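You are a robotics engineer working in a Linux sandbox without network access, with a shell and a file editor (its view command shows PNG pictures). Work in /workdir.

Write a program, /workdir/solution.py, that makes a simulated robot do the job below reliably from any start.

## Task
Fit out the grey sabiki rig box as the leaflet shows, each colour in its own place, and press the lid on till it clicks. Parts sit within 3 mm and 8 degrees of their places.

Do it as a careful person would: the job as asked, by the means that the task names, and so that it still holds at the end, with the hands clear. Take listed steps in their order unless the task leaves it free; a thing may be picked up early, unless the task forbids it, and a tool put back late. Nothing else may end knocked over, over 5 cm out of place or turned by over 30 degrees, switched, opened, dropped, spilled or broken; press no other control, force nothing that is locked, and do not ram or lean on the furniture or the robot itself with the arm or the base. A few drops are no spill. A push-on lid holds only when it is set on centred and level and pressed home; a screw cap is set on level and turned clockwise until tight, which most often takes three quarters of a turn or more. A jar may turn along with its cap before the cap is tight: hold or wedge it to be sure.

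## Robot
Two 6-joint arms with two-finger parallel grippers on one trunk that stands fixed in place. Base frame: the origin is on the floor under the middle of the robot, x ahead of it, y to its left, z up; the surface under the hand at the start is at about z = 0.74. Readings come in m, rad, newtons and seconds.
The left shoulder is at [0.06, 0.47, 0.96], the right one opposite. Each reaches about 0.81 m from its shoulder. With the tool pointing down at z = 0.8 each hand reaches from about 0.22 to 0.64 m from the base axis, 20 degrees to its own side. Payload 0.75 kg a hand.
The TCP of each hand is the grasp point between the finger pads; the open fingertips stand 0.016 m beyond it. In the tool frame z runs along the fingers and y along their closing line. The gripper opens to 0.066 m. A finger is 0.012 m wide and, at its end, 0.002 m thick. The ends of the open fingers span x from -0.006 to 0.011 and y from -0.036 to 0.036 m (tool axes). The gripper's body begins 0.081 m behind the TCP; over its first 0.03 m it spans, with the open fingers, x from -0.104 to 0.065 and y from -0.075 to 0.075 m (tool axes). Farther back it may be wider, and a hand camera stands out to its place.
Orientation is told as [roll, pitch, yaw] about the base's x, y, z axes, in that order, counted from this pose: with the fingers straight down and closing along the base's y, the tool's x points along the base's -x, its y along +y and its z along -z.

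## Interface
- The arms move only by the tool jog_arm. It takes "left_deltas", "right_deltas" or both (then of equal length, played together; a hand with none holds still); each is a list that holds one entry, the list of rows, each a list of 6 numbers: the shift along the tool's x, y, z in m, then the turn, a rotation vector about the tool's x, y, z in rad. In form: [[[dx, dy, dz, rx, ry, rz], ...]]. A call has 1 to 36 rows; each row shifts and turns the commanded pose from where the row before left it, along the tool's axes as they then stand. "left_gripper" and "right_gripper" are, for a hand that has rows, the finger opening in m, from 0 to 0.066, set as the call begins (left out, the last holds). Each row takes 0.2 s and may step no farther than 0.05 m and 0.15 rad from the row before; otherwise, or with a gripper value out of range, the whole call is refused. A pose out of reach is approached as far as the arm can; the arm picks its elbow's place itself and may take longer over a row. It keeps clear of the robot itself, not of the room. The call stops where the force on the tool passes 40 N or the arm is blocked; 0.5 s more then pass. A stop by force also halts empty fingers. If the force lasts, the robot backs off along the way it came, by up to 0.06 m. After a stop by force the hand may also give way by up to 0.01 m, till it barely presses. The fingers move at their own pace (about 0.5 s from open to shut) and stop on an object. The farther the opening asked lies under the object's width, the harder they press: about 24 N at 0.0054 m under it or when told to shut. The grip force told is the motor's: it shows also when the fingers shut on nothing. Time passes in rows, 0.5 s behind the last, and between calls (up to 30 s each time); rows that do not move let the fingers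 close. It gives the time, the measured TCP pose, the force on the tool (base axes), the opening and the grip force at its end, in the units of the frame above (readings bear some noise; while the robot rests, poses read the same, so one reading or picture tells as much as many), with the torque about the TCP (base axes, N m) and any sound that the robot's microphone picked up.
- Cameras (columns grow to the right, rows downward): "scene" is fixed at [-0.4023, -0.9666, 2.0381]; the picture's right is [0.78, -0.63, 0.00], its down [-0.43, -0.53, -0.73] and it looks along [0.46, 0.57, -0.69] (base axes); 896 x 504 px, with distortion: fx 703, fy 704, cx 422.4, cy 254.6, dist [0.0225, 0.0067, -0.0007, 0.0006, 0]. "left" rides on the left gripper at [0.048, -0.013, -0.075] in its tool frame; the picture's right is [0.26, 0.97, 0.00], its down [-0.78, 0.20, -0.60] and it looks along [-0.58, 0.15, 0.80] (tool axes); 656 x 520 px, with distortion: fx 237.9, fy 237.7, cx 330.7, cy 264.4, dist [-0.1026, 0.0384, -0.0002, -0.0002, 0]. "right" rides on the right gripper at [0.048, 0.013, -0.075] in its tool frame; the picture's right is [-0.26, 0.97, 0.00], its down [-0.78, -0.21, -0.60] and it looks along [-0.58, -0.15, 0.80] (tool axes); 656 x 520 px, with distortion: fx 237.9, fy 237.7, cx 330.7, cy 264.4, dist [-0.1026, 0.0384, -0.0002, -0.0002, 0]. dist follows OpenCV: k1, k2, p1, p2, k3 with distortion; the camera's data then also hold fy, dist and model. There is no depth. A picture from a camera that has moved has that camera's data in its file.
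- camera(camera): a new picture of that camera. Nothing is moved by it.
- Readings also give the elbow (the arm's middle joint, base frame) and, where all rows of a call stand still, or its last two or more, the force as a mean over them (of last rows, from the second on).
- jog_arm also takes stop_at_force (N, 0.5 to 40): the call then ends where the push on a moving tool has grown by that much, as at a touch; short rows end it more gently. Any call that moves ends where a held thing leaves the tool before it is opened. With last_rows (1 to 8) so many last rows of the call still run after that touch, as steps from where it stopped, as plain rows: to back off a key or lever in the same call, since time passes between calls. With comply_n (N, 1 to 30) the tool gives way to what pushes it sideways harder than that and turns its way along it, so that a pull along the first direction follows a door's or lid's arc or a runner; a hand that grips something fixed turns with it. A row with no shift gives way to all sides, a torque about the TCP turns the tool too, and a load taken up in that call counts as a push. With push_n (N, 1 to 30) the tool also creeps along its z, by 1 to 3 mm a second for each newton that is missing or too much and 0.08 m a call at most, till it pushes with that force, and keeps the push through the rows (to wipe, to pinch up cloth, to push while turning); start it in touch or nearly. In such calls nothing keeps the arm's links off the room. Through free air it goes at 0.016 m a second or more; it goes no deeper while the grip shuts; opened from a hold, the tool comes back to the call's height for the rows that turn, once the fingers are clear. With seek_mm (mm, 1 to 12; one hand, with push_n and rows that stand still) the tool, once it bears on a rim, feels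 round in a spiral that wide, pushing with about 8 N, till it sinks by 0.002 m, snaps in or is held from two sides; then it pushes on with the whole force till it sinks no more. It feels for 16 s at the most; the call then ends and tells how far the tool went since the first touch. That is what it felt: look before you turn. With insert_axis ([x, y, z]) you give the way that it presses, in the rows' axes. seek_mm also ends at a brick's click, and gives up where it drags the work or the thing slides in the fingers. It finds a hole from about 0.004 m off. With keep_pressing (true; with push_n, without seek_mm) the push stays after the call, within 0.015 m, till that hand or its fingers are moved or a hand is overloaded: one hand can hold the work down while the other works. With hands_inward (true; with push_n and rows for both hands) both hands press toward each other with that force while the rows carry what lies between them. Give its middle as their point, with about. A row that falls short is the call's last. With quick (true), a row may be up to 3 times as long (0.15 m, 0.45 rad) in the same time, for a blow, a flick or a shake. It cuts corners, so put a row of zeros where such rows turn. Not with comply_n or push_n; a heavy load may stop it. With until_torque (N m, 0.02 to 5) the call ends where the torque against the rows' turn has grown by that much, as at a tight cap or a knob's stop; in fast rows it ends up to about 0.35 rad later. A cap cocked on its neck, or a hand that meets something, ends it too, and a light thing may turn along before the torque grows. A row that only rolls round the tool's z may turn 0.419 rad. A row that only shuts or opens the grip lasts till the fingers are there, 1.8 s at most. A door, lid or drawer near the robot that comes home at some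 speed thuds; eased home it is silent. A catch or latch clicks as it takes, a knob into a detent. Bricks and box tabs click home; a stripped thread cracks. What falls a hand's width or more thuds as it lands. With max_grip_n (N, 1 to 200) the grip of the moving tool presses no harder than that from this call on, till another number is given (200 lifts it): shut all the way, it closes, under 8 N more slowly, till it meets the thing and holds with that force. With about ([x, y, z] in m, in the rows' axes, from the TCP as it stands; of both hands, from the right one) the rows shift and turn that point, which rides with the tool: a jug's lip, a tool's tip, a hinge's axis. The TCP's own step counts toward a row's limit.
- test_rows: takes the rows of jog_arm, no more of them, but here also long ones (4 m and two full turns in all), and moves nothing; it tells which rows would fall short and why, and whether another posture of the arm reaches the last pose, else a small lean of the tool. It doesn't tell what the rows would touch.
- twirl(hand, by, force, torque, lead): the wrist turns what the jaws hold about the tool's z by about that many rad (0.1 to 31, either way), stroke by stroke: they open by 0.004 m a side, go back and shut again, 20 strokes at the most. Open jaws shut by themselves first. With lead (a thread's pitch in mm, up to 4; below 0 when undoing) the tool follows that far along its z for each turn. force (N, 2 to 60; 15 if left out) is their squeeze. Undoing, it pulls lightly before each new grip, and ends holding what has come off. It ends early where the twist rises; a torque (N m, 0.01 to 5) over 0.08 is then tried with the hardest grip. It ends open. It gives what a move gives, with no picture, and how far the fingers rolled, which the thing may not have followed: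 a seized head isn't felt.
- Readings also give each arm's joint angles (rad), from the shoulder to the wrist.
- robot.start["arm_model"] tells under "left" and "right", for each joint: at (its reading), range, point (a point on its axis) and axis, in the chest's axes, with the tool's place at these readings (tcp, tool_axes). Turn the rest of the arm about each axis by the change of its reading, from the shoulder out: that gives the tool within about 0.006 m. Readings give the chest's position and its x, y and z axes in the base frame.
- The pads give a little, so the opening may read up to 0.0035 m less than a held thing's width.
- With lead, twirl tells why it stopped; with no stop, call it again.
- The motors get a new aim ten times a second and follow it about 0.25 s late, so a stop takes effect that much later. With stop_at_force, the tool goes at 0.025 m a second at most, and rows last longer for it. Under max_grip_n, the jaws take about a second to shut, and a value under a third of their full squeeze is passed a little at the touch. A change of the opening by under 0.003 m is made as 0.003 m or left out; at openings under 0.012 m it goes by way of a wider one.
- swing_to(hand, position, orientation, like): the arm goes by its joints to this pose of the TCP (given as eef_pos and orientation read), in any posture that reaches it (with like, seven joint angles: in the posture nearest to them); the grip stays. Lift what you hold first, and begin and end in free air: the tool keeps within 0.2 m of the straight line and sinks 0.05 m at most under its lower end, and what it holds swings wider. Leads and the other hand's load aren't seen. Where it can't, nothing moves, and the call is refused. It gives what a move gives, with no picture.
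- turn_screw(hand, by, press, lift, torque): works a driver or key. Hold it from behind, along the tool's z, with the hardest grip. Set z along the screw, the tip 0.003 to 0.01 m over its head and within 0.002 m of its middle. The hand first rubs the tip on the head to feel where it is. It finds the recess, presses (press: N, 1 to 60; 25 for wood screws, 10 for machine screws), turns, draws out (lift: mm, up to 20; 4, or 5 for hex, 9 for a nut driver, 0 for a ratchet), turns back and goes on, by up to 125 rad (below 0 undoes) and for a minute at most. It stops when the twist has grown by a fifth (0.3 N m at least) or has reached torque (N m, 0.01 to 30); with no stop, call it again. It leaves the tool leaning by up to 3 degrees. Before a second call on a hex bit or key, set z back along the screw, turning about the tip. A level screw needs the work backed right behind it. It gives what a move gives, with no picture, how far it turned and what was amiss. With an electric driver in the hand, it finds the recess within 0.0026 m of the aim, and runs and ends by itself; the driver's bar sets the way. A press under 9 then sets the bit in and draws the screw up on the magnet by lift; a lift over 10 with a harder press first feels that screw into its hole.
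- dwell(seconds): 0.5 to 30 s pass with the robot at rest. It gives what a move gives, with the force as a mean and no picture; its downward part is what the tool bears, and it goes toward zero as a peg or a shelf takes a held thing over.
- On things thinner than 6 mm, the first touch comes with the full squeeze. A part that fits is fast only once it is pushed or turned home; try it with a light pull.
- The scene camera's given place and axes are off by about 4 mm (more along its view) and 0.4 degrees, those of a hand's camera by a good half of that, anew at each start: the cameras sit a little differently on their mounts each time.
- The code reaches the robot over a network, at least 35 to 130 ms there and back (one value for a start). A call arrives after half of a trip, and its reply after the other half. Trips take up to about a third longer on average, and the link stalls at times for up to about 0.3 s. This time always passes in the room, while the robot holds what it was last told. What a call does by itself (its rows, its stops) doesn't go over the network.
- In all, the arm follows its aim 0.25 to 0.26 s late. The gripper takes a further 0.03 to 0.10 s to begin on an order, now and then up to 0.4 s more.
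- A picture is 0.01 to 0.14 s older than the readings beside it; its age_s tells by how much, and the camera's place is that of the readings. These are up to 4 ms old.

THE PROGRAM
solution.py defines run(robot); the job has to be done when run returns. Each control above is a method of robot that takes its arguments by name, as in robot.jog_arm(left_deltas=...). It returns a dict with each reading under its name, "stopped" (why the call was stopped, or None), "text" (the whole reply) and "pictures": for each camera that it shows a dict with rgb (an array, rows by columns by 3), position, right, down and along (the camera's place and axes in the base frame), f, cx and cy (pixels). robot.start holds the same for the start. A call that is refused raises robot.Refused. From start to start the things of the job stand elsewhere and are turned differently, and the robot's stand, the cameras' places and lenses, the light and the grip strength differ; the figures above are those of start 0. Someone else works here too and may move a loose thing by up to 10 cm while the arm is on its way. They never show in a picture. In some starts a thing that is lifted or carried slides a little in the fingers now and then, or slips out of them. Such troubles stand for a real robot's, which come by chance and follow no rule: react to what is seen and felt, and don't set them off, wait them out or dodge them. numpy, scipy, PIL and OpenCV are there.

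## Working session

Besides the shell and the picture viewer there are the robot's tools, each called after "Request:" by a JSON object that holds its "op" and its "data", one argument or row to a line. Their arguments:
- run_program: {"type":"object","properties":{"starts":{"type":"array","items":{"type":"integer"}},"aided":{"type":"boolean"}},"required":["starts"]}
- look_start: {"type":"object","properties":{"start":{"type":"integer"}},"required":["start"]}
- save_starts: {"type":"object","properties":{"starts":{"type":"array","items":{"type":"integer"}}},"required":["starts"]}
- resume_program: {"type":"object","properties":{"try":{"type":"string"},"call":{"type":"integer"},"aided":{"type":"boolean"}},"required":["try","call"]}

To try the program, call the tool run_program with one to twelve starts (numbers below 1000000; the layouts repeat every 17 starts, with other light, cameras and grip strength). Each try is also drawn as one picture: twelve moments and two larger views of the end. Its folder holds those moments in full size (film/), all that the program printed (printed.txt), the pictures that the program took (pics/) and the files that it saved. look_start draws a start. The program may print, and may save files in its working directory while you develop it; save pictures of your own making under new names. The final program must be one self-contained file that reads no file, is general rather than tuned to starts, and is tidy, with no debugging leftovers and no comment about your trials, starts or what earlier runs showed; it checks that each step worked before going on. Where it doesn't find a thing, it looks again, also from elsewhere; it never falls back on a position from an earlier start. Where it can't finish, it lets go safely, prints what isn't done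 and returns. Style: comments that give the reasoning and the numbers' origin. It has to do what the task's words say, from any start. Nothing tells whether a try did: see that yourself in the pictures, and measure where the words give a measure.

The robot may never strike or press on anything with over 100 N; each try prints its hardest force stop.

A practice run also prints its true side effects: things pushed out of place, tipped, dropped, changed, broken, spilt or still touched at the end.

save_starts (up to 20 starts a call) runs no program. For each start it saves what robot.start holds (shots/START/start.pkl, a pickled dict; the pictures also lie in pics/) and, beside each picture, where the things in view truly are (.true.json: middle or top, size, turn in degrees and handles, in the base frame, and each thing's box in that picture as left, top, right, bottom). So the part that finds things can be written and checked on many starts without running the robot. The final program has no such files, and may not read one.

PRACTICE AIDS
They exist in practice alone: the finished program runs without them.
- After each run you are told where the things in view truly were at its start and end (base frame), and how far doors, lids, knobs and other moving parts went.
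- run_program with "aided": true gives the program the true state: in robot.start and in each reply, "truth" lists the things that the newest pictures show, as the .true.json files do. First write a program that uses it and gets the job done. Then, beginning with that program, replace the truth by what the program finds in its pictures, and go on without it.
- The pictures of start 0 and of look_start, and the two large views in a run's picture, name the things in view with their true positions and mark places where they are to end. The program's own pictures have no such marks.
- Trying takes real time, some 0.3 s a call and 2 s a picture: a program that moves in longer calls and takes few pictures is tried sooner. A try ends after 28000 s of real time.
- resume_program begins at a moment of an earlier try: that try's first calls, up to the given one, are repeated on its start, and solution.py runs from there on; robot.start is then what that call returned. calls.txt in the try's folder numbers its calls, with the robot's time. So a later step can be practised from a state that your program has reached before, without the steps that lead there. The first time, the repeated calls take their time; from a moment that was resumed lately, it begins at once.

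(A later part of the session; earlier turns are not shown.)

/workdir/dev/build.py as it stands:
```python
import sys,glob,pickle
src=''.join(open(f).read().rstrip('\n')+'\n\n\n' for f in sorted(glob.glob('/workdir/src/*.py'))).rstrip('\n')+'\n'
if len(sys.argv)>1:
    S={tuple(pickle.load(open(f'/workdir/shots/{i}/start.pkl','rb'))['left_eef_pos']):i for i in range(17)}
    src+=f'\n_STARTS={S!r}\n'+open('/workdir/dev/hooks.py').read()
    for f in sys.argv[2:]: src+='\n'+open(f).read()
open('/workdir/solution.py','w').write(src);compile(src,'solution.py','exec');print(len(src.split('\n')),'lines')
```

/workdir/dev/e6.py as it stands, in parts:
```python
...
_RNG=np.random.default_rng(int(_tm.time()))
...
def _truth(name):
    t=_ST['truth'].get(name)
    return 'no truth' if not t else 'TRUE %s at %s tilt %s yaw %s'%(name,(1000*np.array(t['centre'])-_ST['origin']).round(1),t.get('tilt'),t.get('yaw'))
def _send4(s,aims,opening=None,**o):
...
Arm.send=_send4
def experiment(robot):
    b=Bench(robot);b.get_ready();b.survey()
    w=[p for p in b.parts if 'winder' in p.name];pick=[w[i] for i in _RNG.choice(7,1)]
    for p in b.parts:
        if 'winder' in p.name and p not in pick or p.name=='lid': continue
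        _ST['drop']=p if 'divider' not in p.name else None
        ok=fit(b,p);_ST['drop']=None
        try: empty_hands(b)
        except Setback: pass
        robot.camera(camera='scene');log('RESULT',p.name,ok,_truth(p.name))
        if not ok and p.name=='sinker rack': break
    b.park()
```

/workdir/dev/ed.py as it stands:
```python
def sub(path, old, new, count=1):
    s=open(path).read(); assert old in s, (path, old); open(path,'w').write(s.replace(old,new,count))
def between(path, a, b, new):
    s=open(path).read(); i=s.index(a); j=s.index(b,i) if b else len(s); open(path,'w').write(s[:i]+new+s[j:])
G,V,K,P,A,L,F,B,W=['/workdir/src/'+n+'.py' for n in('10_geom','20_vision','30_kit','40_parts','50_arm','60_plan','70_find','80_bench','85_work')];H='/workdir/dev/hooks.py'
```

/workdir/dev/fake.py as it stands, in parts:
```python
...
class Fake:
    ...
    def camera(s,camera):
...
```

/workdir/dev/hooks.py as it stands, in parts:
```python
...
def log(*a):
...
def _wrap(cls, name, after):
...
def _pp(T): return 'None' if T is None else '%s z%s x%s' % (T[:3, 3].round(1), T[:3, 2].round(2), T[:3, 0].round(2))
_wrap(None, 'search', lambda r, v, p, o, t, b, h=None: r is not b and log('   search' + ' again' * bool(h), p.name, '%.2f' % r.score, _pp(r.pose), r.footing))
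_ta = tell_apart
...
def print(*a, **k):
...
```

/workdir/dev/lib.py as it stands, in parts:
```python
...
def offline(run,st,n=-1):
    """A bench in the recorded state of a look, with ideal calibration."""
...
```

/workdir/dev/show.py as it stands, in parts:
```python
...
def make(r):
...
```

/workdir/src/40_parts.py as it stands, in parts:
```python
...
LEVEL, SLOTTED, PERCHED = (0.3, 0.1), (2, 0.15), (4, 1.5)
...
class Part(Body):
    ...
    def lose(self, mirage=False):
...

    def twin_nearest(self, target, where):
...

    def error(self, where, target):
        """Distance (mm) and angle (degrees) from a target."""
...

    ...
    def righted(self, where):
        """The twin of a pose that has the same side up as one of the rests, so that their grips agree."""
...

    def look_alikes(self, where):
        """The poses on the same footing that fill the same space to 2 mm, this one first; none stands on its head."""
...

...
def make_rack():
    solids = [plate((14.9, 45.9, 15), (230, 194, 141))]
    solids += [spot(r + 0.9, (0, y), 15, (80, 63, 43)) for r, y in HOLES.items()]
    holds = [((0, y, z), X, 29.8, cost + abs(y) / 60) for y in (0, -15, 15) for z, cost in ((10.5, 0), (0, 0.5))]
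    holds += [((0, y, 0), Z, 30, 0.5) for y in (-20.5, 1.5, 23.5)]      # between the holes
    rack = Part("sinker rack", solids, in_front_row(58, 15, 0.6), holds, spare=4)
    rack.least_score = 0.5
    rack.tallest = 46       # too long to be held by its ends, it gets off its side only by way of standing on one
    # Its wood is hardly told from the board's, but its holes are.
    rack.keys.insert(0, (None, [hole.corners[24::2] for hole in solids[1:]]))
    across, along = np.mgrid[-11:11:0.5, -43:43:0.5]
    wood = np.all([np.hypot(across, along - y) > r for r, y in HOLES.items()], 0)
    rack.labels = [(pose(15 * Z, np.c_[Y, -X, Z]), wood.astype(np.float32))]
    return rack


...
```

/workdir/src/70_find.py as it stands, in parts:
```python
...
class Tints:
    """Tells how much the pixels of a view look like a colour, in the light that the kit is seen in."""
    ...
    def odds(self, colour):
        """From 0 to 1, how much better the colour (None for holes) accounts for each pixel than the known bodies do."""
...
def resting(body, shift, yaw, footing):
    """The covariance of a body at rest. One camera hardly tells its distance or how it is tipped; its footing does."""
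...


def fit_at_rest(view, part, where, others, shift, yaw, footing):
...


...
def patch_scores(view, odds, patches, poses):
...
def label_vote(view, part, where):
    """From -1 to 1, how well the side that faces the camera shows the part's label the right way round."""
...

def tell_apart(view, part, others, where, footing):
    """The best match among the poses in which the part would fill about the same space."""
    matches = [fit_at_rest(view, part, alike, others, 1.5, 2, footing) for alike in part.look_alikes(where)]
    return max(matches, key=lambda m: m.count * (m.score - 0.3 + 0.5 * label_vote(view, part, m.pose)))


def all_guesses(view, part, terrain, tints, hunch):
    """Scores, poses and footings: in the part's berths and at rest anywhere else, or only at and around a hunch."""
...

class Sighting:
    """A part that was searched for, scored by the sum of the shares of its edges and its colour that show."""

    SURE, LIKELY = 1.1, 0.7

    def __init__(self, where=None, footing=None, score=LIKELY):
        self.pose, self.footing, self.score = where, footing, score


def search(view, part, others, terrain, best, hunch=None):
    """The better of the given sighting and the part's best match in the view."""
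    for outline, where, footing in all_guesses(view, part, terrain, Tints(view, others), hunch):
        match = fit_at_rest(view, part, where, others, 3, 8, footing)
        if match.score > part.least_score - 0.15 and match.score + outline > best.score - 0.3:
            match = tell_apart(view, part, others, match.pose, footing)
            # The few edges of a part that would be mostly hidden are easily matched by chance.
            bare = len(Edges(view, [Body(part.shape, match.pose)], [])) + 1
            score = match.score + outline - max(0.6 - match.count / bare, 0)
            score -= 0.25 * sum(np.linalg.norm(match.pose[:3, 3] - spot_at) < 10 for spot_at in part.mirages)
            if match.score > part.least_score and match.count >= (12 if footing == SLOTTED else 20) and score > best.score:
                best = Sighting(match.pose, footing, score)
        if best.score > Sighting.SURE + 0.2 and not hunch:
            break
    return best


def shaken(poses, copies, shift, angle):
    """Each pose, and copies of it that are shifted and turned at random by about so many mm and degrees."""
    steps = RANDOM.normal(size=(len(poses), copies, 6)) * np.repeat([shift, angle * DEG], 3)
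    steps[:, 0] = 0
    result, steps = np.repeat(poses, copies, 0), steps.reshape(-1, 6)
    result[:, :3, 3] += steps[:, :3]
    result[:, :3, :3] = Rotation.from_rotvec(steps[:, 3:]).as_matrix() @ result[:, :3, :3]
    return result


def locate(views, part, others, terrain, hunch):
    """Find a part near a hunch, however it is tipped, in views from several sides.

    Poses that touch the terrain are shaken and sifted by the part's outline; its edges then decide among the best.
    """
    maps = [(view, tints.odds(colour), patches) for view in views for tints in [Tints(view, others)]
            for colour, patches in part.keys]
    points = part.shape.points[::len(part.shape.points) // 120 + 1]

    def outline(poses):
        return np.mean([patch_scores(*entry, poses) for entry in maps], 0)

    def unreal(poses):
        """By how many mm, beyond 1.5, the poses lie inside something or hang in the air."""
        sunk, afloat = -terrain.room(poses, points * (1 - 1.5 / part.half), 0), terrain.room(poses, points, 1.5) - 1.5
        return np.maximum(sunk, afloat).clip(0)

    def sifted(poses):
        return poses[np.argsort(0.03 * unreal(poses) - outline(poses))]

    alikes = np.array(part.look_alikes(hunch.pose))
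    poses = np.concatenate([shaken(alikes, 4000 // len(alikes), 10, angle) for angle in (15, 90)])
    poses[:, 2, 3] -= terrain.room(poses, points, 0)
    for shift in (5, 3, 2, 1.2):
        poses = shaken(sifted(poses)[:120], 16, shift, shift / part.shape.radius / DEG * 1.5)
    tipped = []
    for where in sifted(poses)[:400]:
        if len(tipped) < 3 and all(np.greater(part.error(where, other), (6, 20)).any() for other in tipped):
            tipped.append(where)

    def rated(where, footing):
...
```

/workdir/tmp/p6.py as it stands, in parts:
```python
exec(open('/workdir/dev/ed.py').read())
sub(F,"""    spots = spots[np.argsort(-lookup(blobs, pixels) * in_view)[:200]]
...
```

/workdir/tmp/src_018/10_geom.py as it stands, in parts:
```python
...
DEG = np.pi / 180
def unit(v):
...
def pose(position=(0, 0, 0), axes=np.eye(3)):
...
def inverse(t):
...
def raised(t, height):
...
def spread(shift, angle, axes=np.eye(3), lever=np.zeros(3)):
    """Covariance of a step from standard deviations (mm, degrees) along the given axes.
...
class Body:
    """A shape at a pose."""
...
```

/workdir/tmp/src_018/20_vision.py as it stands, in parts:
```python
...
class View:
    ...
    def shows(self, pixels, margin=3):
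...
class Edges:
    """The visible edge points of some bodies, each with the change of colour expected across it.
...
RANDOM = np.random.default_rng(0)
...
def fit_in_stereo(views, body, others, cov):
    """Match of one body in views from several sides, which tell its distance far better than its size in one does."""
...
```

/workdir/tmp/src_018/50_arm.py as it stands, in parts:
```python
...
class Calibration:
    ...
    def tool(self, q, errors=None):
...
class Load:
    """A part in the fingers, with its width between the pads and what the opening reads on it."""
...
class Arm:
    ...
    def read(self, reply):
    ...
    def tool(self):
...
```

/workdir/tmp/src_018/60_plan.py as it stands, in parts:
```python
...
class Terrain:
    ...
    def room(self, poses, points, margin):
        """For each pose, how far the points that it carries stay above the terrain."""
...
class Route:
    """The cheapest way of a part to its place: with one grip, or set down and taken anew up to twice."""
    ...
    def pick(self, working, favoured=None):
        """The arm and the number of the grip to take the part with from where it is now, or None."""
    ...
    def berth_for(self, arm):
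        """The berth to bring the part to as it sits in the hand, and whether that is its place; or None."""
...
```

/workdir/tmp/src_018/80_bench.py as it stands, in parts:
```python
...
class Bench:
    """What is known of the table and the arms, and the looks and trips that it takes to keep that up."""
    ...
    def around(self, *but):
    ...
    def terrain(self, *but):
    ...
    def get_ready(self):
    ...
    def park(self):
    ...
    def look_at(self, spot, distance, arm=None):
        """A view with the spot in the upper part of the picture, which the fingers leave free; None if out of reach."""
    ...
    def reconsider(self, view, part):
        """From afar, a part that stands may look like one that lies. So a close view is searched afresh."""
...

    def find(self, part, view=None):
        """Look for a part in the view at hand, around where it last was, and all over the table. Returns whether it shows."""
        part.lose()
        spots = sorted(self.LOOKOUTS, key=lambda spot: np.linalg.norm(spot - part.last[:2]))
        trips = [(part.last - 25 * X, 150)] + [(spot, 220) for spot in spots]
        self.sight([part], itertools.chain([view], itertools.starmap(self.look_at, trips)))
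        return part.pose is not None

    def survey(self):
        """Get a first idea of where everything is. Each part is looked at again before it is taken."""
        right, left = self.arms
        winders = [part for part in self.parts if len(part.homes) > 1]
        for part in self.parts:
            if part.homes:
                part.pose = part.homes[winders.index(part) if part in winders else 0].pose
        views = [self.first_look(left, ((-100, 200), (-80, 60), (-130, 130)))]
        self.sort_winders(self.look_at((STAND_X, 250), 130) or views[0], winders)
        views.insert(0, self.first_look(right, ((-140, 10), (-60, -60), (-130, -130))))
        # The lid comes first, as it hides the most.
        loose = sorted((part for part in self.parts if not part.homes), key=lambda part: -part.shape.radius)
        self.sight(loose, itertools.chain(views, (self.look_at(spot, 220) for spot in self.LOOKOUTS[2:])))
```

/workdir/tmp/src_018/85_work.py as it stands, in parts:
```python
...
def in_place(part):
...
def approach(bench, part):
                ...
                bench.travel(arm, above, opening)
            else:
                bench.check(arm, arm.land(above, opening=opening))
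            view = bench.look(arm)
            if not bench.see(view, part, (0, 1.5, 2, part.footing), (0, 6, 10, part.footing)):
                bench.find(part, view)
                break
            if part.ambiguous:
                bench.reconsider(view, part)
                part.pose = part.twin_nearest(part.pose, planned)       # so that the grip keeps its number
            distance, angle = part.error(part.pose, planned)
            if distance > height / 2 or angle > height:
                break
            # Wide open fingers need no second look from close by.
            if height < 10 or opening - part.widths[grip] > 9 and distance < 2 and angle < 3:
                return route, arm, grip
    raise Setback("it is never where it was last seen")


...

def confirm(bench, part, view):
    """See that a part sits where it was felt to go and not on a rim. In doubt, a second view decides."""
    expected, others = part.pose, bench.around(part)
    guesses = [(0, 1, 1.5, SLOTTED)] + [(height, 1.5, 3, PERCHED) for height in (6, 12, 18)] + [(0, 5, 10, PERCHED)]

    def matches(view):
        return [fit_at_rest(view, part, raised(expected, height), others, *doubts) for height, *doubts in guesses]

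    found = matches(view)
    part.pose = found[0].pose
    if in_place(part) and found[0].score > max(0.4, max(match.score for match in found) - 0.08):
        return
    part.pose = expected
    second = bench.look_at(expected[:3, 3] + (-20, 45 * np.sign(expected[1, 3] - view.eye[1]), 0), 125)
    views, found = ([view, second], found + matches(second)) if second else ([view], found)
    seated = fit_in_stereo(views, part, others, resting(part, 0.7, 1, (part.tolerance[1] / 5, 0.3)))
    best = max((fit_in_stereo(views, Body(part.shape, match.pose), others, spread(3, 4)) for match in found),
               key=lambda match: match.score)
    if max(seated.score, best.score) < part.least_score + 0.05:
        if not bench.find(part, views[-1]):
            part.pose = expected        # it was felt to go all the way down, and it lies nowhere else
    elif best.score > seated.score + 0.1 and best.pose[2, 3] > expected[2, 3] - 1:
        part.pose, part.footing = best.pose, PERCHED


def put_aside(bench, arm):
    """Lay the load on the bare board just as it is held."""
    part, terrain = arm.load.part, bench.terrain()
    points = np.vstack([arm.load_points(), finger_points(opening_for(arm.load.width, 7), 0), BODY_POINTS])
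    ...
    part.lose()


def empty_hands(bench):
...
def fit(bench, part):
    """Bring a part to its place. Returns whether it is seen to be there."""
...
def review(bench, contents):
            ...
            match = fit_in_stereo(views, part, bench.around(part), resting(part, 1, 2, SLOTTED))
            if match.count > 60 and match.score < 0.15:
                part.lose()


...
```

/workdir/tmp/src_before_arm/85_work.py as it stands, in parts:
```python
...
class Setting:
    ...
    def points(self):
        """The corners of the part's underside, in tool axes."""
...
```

```bash
cd /workdir && cat > tmp/p7.py <<'EOF'
exec(open('/workdir/dev/ed.py').read())
between(F,"class Sighting:","def shaken",'''class Sighting:
    """A part that was searched for, scored by the sum of the shares of its edges and its colour that show."""

    SURE, LIKELY = 1.1, 0.7

    def __init__(self, where=None, footing=None, score=LIKELY, edges=0.0):
        self.pose, self.footing, self.score, self.edges = where, footing, score, edges


def count_near(spots, where):
    return sum(np.linalg.norm(where[:3, 3] - spot_at) < 12 for spot_at in spots)


def search(view, part, others, terrain, best, hunch=None, known=()):
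    """The better of the given sighting and the part's best match in the view, away from the known spots."""
    for outline, where, footing in all_guesses(view, part, terrain, Tints(view, others), hunch):
        match = fit_at_rest(view, part, where, others, 3, 8, footing)
        promising = match.score > part.least_score - 0.15 and match.score + outline > best.score - 0.3
        if promising and not count_near(known, match.pose):
            match = tell_apart(view, part, others, match.pose, footing)
            # The few edges of a part that would be mostly hidden are easily matched by chance.
            bare = len(Edges(view, [Body(part.shape, match.pose)], [])) + 1
            score = match.score + outline - max(0.6 - match.count / bare, 0) - 0.25 * count_near(part.mirages, match.pose)
            if match.score > part.least_score and match.count >= (12 if footing == SLOTTED else 20) and score > best.score:
                best = Sighting(match.pose, footing, score)
        if best.score > Sighting.SURE + 0.2 and not hunch:
            break
    return best


''')
between(F,"def shaken",None,'''def shaken(poses, copies, shift, angle):
    """Each pose, and copies of it that are shifted and turned at random by about so many mm and degrees."""
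    steps = RANDOM.normal(size=(len(poses), copies, 6)) * np.repeat([shift, angle * DEG], 3)
    steps[:, 0] = 0
    result, steps = np.repeat(poses, copies, 0), steps.reshape(-1, 6)
    result[:, :3, 3] += steps[:, :3]
    result[:, :3, :3] = Rotation.from_rotvec(steps[:, 3:]).as_matrix() @ result[:, :3, :3]
    return result


class Locator:
    """Finds a part near a hunch, however it is tipped, in views from several sides."""

    def __init__(self, views, part, others, terrain):
        self.views, self.part, self.others, self.terrain = views, part, others, terrain
        tints = [Tints(view, others) for view in views]
        self.odds = [[each.odds(colour) for each in tints] for colour, _ in part.keys]
        self.points = part.shape.points[::len(part.shape.points) // 120 + 1]

    def outlines(self, poses):
        """For each of the part's keys, how well the poses enclose it."""
        return np.array([np.mean([patch_scores(view, odds, patches, poses) for view, odds in zip(self.views, maps)], 0)
                         for (_, patches), maps in zip(self.part.keys, self.odds)])

    def unreal(self, poses):
        """By how many mm, beyond 1.5, the poses lie inside something or hang in the air."""
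        sunk = -self.terrain.room(poses, self.points * (1 - 1.5 / self.part.half), 0)
        return np.maximum(sunk, self.terrain.room(poses, self.points, 1.5) - 1.5).clip(0)

    def tipped_poses(self, seeds):
        """Poses that touch the terrain are shaken and sifted by their outline, till three unlike ones are left."""
        def sifted(poses):
            return poses[np.argsort(0.03 * self.unreal(poses) - self.outlines(poses).mean(0))]

        poses = np.concatenate([shaken(seeds, 4000 // len(seeds), 10, angle) for angle in (15, 90)])
        poses[:, 2, 3] -= self.terrain.room(poses, self.points, 0)
        for shift in (5, 3, 2, 1.2):
            poses = shaken(sifted(poses)[:120], 16, shift, 1.5 * shift / self.part.shape.radius / DEG)
        found = []
        for where in sifted(poses)[:400]:
            if len(found) < 3 and all(np.greater(self.part.error(where, other), (6, 20)).any() for other in found):
                found.append(where)
        return found

    def judge(self, where, footing, berthed):
        """The merit and the sighting of a pose after a fit of its edges. In a berth it may lie below the terrain."""
        part, body = self.part, Body(self.part.shape, where)
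        match = fit_in_stereo(self.views, body, self.others, spread(3, 8) if footing == PERCHED else resting(body, 2, 3, footing))
        merit = match.score + 0.5 * np.mean([label_vote(view, part, match.pose) for view in self.views])
        # The more freedom a pose has, the better it matches by chance; and few things come down on their heads.
        merit -= 0.1 * (footing == PERCHED) - 0.05 * min(part.righted(match.pose)[2, 2], 0)
        merit -= 0 if berthed else 0.02 * self.unreal(match.pose[None])[0]
        score = match.score + self.outlines(match.pose[None]).max() - 0.25 * count_near(part.mirages, match.pose)
        return merit * min(match.count / 100, 1), Sighting(match.pose, footing, score, match.score)

    def best(self, hunch, suspects):
        alikes, berthed = np.array(self.part.look_alikes(hunch.pose)), hunch.footing == SLOTTED
        results = [self.judge(where, hunch.footing, berthed) for where in alikes]
        results += [self.judge(where, PERCHED, berthed) for where in suspects]
        results += [self.judge(alike, PERCHED, False) for where in self.tipped_poses(alikes)
                    for alike in self.part.look_alikes(where)]
        merits = np.array([merit for merit, _ in results])
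        merits[0] += 0.04       # the hunch stands unless it is clearly beaten
        return results[merits.argmax()][1]
''')
sub(F,"def tell_apart",'''def read_label(view, part):
    """Turn the part's pose to a look-alike whose label shows clearly better."""
    votes = [(label_vote(view, part, alike), alike) for alike in part.look_alikes(part.pose)]
    vote, alike = max(votes, key=lambda entry: entry[0])
    if vote > max(0.6, votes[0][0] + 0.15):
        part.pose = alike


def tell_apart''')
between(B,"    def find(self","    def survey",'''    def examine(self, part, hunch, suspects=()):
        """Look at a sighting from the left, the front and the right, which tell how the part is tipped."""
        spots = hunch.pose[:3, 3] * [1, 1, 0] + [(-25, 70, 0), (-85, 0, 0), (-25, -70, 0)]
        views = list(filter(None, (self.look_at(spot, 125) for spot in spots)))
        if len(views) < 2:
            return hunch
        return Locator(views, part, self.around(part), self.terrain(part)).best(hunch, suspects)

    def find(self, part, view=None):
        """Look for a part in the view at hand, around where it last was, and all over the table. Returns whether it shows."""
        part.lose()
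        spots = sorted(self.LOOKOUTS, key=lambda spot: np.linalg.norm(spot - part.last[:2]))
        trips = [(part.last - 45 * X, 150)] + [(spot, 220) for spot in spots]
        best, examined = Sighting(), []
        for view in filter(None, itertools.chain([view], itertools.starmap(self.look_at, trips))):
            hunch = search(view, part, self.around(), self.terrain(), Sighting(), known=examined)
            if hunch.pose is not None:
                examined.append(hunch.pose[:3, 3])
                best = max(best, self.examine(part, hunch), key=lambda sighting: sighting.score)
            if best.score > Sighting.SURE - 0.1:        # a match in three views is worth more than in one
                break
        part.pose, part.footing, part.ambiguous = best.pose, best.footing, False
        return part.pose is not None

''')
sub(W,"""                bench.reconsider(view, part)
                part.pose = part.twin_nearest(part.pose, planned)       # so that the grip keeps its number
""","""                bench.reconsider(view, part)
            read_label(view, part)
            part.pose = part.twin_nearest(part.pose, planned)       # so that the grip keeps its number
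""")
between(W,"def confirm(","def put_aside",'''def inspect(bench, part, suspects=()):
    """Look at a part in its berth from three sides. It counts as there unless it is seen to be otherwise."""
    seat = part.pose
    found = bench.examine(part, Sighting(seat, SLOTTED), suspects)
    if found.edges < part.least_score + 0.05:
        if not bench.find(part):
            part.pose, part.footing = seat, SLOTTED
    elif part.error(found.pose, seat)[1] > 45 or found.footing == PERCHED and found.pose[2, 3] > seat[2, 3] - 1:
        part.pose, part.footing = found.pose, found.footing


def confirm(bench, part, view):
    """See that a part sits where it was felt to go and not on a rim."""
    read_label(view, part)
    expected, others = part.pose, bench.around(part)
    guesses = [(0, 1, 1.5, SLOTTED)] + [(height, 1.5, 3, PERCHED) for height in (6, 12, 18)] + [(0, 5, 10, PERCHED)]
    seated, *perched = (fit_at_rest(view, part, raised(expected, height), others, *doubts) for height, *doubts in guesses)
    part.pose = seated.pose
    if not in_place(part) or seated.score < max(0.4, max(match.score for match in perched) - 0.08):
        part.pose = expected
        inspect(bench, part, [match.pose for match in perched])


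''')
sub(W,"""            if match.count > 60 and match.score < 0.15:
                part.lose()
""","""            if match.count > 60 and match.score < 0.43:
                inspect(bench, part, [raised(part.pose, height) for height in (5, 10)])
""")
sub(H,"""_wrap(None, 'search', lambda r, v, p, o, t, b, h=None: r""","""_wrap(Bench, 'examine', lambda r, b, p, h, s=(): log('   examine', p.name, '%.2f/%.2f' % (r.edges, r.score), _pp(r.pose), r.footing, 'hunch', _pp(h.pose)))
_wrap(None, 'search', lambda r, v, p, o, t, b, h=None, known=(): r""")
EOF
python3 tmp/p7.py; cat > tmp/t13.py <<'EOF'
# label votes in confirm and approach views
import sys,re;A=sys.argv;sys.argv=A[:1]
exec(open('/workdir/dev/show.py').read())
for d in A[1:]:
    V=views(d);out=[]
    for l in open(d+'/log.txt'):
        m=re.match(r' *(\d+) +[\d.]+ +(confirm|see) (sinker rack|snap carton)',l)
        if m and int(m[1]) in V and not V[int(m[1])]['load']:
            v=make(V[int(m[1])]);p=[q for q in v.parts if q.name==m[3]][0]
            if p.pose is None: continue
            vo=[label_vote(v,p,a) for a in p.look_alikes(p.pose)]
            out.append('%s%s %.1f/%.1f%s'%(m[3][1],m[2][0],vo[0],max(vo[1:]),'!!' if max(vo[1:])>max(.6,vo[0]+.15) else ''))
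    print(d[-8:],' '.join(out),flush=True)
EOF
(python3 tmp/t13.py runs/016_* > tmp/o2 2>&1 &  python3 tmp/t13.py runs/017_* > tmp/o3 2>&1; wait); cat tmp/o2 tmp/o3 | cut -c1-170
```

```text
start111 is 0.9/0.6 is 0.8/0.5 ic 0.9/0.6 ns 0.0/0.3 ns 0.0/0.0 ns 0.0/-0.0 nc 0.0/0.0
start112 is 0.9/0.6 is 0.8/0.4 ic 0.9/0.6 ns 0.4/0.0 ns 0.5/0.0 nc 0.2/0.0
start113 is 0.9/0.6 is 0.8/0.4 ic 0.9/0.6 ns 0.0/0.0 ns 0.4/0.0 nc 0.0/0.0
start114 is 0.9/0.6 is 0.8/0.5 ic 0.9/0.5 ns 0.1/0.0 ns 0.2/0.1 ns 0.1/0.1 ns 0.0/0.1 ns 0.0/0.1 ns 0.0/0.1 nc 0.0/0.0
start115 is 0.9/0.6 is 0.9/0.6 ic 0.9/0.6 ns 0.0/0.0 ns 0.0/-0.0 nc 0.1/0.0
start119 is 0.9/0.7 is 0.7/0.6 ic 0.8/0.7 ns 0.7/0.4 ns 0.6/0.3 ns 0.7/0.4 ns 0.7/0.4 ns 0.7/0.4 nc 0.3/0.0
start120 is 0.9/0.6 is 0.9/0.6 ic 0.9/0.6 ns 0.0/0.0 ns 0.0/0.0 nc 0.0/0.0
start122 is 0.8/0.5 is 0.7/0.4 ic 0.9/0.6 ns 0.0/0.0 ns 0.2/0.0 nc 0.0/0.0
start123 is 0.9/0.6 is 0.8/0.5 ic 0.9/0.6 ns 0.0/0.0 ns 0.5/0.0 nc 0.0/0.0
start133 is 0.9/0.6 is 0.9/0.6 is 0.8/0.6 ic 0.9/0.6 ns 0.0/0.0 ns 0.0/0.0 nc 0.0/0.0 ns 0.0/0.0 ns 0.0/0.0 ns 0.0/0.0 ns 0.0/0.0 ns 0.0/0.0 ns 0.0/0.0 ns 0.0/0.0 ns 0.0/
start134 is 0.9/0.6 is 0.8/0.5 is 0.9/0.6 is 0.8/0.6 ic 0.8/0.7 ns 0.0/0.0 ns 0.0/0.0 nc 0.0/0.0
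start135 is 0.9/0.6 is 0.8/0.5 ic 0.9/0.6 ns 0.0/0.0 ns 0.0/-0.0 nc 0.0/-0.0
start136 is 0.9/0.7 is 0.8/0.6 ic 0.9/0.7 ns 0.7/0.4 ns 0.7/0.4 ns 0.6/0.4 ns 0.7/0.4 ns 0.7/0.4 nc 0.4/0.0
start137 is 0.9/0.6 is 0.8/0.5 ic 0.9/0.6 ns 0.0/0.0 ns 0.0/0.0 nc 0.0/0.0
start139 is 0.8/0.5 is 0.7/0.4 ic 0.9/0.6
start140 is 0.9/0.5 is 0.8/0.5 ic 0.9/0.6 ns 0.0/0.0 ns 0.6/0.0 nc 0.2/0.0
start141 is 0.9/0.6 is 0.8/0.6 ic 0.9/0.6 ns 0.0/0.0 ns 0.0/-0.0 nc 0.0/-0.0
start143 is 0.9/0.7 is 0.8/0.6 ic 0.8/0.7 ns 0.0/0.0 ns 0.0/-0.0 nc 0.0/-0.0
start144 is 0.9/0.6 is 0.8/0.5 ic 0.9/0.6 ns 0.0/0.0 ns 0.0/0.0 nc 0.0/0.0
start146 is 0.9/0.6 is 0.8/0.5 ic 0.9/0.6 ns 0.3/0.0 ns 0.5/0.0 nc 0.1/0.0
start148 is 0.9/0.6 is 0.8/0.5 ic 0.9/0.6 ns 0.0/0.0 ns 0.0/-0.0 ns 0.0/-0.0 ns 0.0/0.0 ns 0.4/0.0 ns 0.6/0.0 nc 0.1/0.0
start150 is 0.9/0.6 is 0.9/0.6 is 0.8/0.6 ic 0.9/0.6 ns 0.0/0.0 ns 0.0/0.0 ns 0.1/0.0 nc 0.0/0.0
start151 is 0.9/0.6 is 0.8/0.5 ic 0.9/0.6
start152 is 0.9/0.6 is 0.9/0.6 ic 0.9/0.6 ns 0.0/0.0 ns 0.0/0.0 ns 0.0/0.0 ns 0.5/0.0 nc 0.0/0.0
```

```bash
cd /workdir && sed -i 's/votes\[0\]\[0\] + 0.15/votes[0][0] + 0.08/' src/70_find.py && cat > tmp/t14.py <<'EOF'
exec(open('/workdir/dev/lib.py').read())
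def frame(p,z,y):
    z=unit(z);y=unit(np.array(y)-z*(z@np.array(y)));return pose(p,np.c_[np.cross(y,z),y,z])
def chain(b,part):
    for k in range(4):
        t=time.time();r=Route(part,b.arms,b.terrain(part));c=r.pick(None)
        if c is None: print('   no pick');return
        arm,g=c;tool=part.pose@part.grips[g];arm.load=Load(part,inverse(part.grips[g]),part.widths[g],10)
        be=r.berth_for(arm);T=be[0].pose@part.grips[g];arm.load=None
        print('  ',arm.side,'w',part.widths[g],'tool z',tool[:3,2].round(2),'->',T[:3,2].round(2),'at',be[0].pose[:3,3].round(),'up',be[0].pose[2,:3].round(1),be[1],'%.1fs'%(time.time()-t))
        part.pose=be[0].pose
        if be[1]: return
for st,n,name,T in((2,35,'sinker rack',frame((-105,41,15),(.98,.22,0),(-.22,.98,0))),(2,35,'sinker rack',frame((-105,41,15),(.98,.22,0),(.22,-.98,0))),(11,56,'sinker rack',frame((-115,36,15),(-.85,-.52,0),(.52,-.85,0))),
     (7,33,'sinker rack',frame((-81,26.5,29),(-.33,0,.94),(.94,0,.33))),(7,33,'sinker rack',frame((-110,46,15),(0,1,0),(1,0,0))),(1,33,'sinker rack',frame((-83,70,15),(-1,0,0),(0,1,0))),(1,33,'sinker rack',frame((-31.5,58,19),(-1,0,0),(0,1,0))),(1,33,'sinker rack',frame((-31.5,58,19),(0,0,1),(0,-1,0))),
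     (13,89,'14 mm sinker',frame((-64,78.6,20.4),(.54,.04,.84),(0,1,0)))):
    b=offline('018',st,n);p=[q for q in b.parts if q.name==name][0];p.pose=T;print(st,name,T[:3,3],T[:3,2]);chain(b,p)
EOF
python3 tmp/t14.py
```

```text
2 sinker rack [-105.   41.   15.] [0.98 0.22 0.  ]
   right w 30.0 tool z [-0.11  0.49 -0.87] -> [ 0.61  0.61 -0.5 ] at [-136. -321.   46.] up [ 0. -1.  0.] False 3.8s
   right w 29.8 tool z [ 0.56 -0.56 -0.61] -> [ 0.    0.61 -0.79] at [-32.  58.  19.] up [0. 0. 1.] True 0.1s
2 sinker rack [-105.   41.   15.] [0.98 0.22 0.  ]
   right w 30.0 tool z [-0.11  0.49 -0.87] -> [ 0.61  0.61 -0.5 ] at [-124.   67.   46.] up [0. 1. 0.] False 3.1s
   left w 29.8 tool z [ 0.61 -0.61 -0.5 ] -> [ 0.   -0.5  -0.87] at [-32.  58.  19.] up [0. 0. 1.] True 0.2s
11 sinker rack [-115.   36.   15.] [-0.85 -0.52  0.  ]
   right w 30.0 tool z [-0.32  0.52 -0.79] -> [-0.21  0.77 -0.61] at [-98. 143.  46.] up [0. 1. 0.] False 2.0s
   left w 29.8 tool z [-0.77 -0.21 -0.61] -> [ 0.   -0.61 -0.79] at [-32.  58.  19.] up [0. 0. 1.] True 0.2s
7 sinker rack [-81.   26.5  29. ] [-0.33  0.    0.94]
   left w 29.8 tool z [ 0.21  0.   -0.98] -> [ 0.   -0.13 -0.99] at [-32.  58.  19.] up [0. 0. 1.] True 0.2s
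7 sinker rack [-110.   46.   15.] [0. 1. 0.]
   right w 30.0 tool z [ 0.5   0.   -0.87] -> [ 0.43  0.75 -0.5 ] at [-142. -327.   46.] up [ 0. -1.  0.] False 2.6s
   right w 29.8 tool z [-0.69  0.4  -0.61] -> [ 0.    0.61 -0.79] at [-32.  58.  19.] up [0. 0. 1.] True 0.1s
1 sinker rack [-83.  70.  15.] [-1.  0.  0.]
   left w 30.0 tool z [ 0.   -0.5  -0.87] -> [ 0.75  0.43 -0.5 ] at [-124.   67.   46.] up [0. 1. 0.] False 2.7s
   left w 29.8 tool z [ 0.43 -0.75 -0.5 ] -> [ 0.   -0.5  -0.87] at [-32.  58.  19.] up [0. 0. 1.] True 0.1s
1 sinker rack [-31.5  58.   19. ] [-1.  0.  0.]
   no pick
1 sinker rack [-31.5  58.   19. ] [0. 0. 1.]
   no pick
13 14 mm sinker [-64.   78.6  20.4] [0.54 0.04 0.84]
   left w 14.0 tool z [-0.05 -0.03 -1.  ] -> [-0.24 -0.44 -0.86] at [-32.  49.  34.] up [0. 0. 1.] True 0.2s
```

```bash
cd /workdir && python3 - <<'EOF'
exec(open('/workdir/dev/ed.py').read())
sub(P,"""    holds = [((0, y, z), X, 29.8, cost + abs(y) / 60) for y in (0, -15, 15) for z, cost in ((10.5, 0), (0, 0.5))]
    holds += [((0, y, 0), Z, 30, 0.5) for y in (-20.5, 1.5, 23.5)]      # between the holes
""","""    holds = [((0, y, z), X, 29.8, cost + abs(y) / 60) for y in (0, -15, 15) for z, cost in ((10.5, 0), (0, 0.5), (12.5, 4))]
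    holds += [((x, y, 0), Z, 30, 0.5 + abs(x) / 4) for x in (0, -12.5, 12.5) for y in (-20.5, 23.5)]     # between the holes
""")
EOF
python3 tmp/t14.py | grep -v "^ .*False" | cut -c1-120 | tail -9; ls -ld --time-style=+%H:%M runs/018*/log.txt
```

```text
   right w 29.8 tool z [ 0.56  0.56 -0.61] -> [ 0.    0.61 -0.79] at [-32.  58.  19.] up [0. 0. 1.] True 0.1s
1 sinker rack [-83.  70.  15.] [-1.  0.  0.]
   left w 29.8 tool z [ 0.75 -0.43 -0.5 ] -> [ 0.   -0.5  -0.87] at [-32.  58.  19.] up [0. 0. 1.] True 0.1s
1 sinker rack [-31.5  58.   19. ] [-1.  0.  0.]
   left w 29.8 tool z [ 0.75 -0.43 -0.5 ] -> [ 0.   -0.5  -0.87] at [-32.  58.  19.] up [0. 0. 1.] True 0.1s
1 sinker rack [-31.5  58.   19. ] [0. 0. 1.]
   left w 29.8 tool z [ 0.  0. -1.] -> [ 0.  0. -1.] at [-32.  58.  19.] up [0. 0. 1.] True 4.2s
13 14 mm sinker [-64.   78.6  20.4] [0.54 0.04 0.84]
   left w 14.0 tool z [-0.05 -0.03 -1.  ] -> [-0.24 -0.44 -0.86] at [-32.  49.  34.] up [0. 0. 1.] True 0.2s
-rw-r--r-- 1 agent agent  7406 19:27 runs/018_start1/log.txt
-rw-r--r-- 1 agent agent 10624 19:29 runs/018_start11/log.txt
-rw-r--r-- 1 agent agent 88754 20:20 runs/018_start13/log.txt
-rw-r--r-- 1 agent agent 15443 19:33 runs/018_start2/log.txt
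-rw-r--r-- 1 agent agent 83070 20:22 runs/018_start5/log.txt
-rw-r--r-- 1 agent agent 19702 19:35 runs/018_start7/log.txt
```

```bash
cd /workdir && python3 - <<'EOF'
exec(open('/workdir/dev/ed.py').read())
between('/workdir/dev/e6.py',"def experiment",None,'''def experiment(robot):
    b=Bench(robot);b.get_ready();b.survey()
    names=['sinker rack']+list(_RNG.choice(['16 mm sinker','14 mm sinker','12 mm sinker','10 mm sinker'],2,replace=False))+['snap carton']
    for p in b.parts:
        if p.name not in names: continue
        _ST['drop']=p
        ok=fit(b,p);_ST['drop']=None
        try: empty_hands(b)
        except Setback: pass
        robot.camera(camera='scene');log('RESULT',p.name,ok,_truth(p.name))
        if not ok and p.name=='sinker rack': break
    b.park()
''')
sub('/workdir/dev/e6.py',"    t=_ST['truth'].get(name)\n","    name={'16':'thickest','14':'thick','12':'thin','10':'thinnest'}[name[:2]]+' pencil sinker' if ' mm ' in name else name.replace(' winder',' rig winder')\n    t=_ST['truth'].get(name)\n")
EOF
python3 dev/build.py dev && (python3 dev/fake.py 5) 2>&1 | tail -3; grep -c Traceback tmp/fake/log.txt; python3 dev/build.py dev dev/e6.py
```

```text
2421 lines
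Not done: the lid's click
0
2452 lines
```

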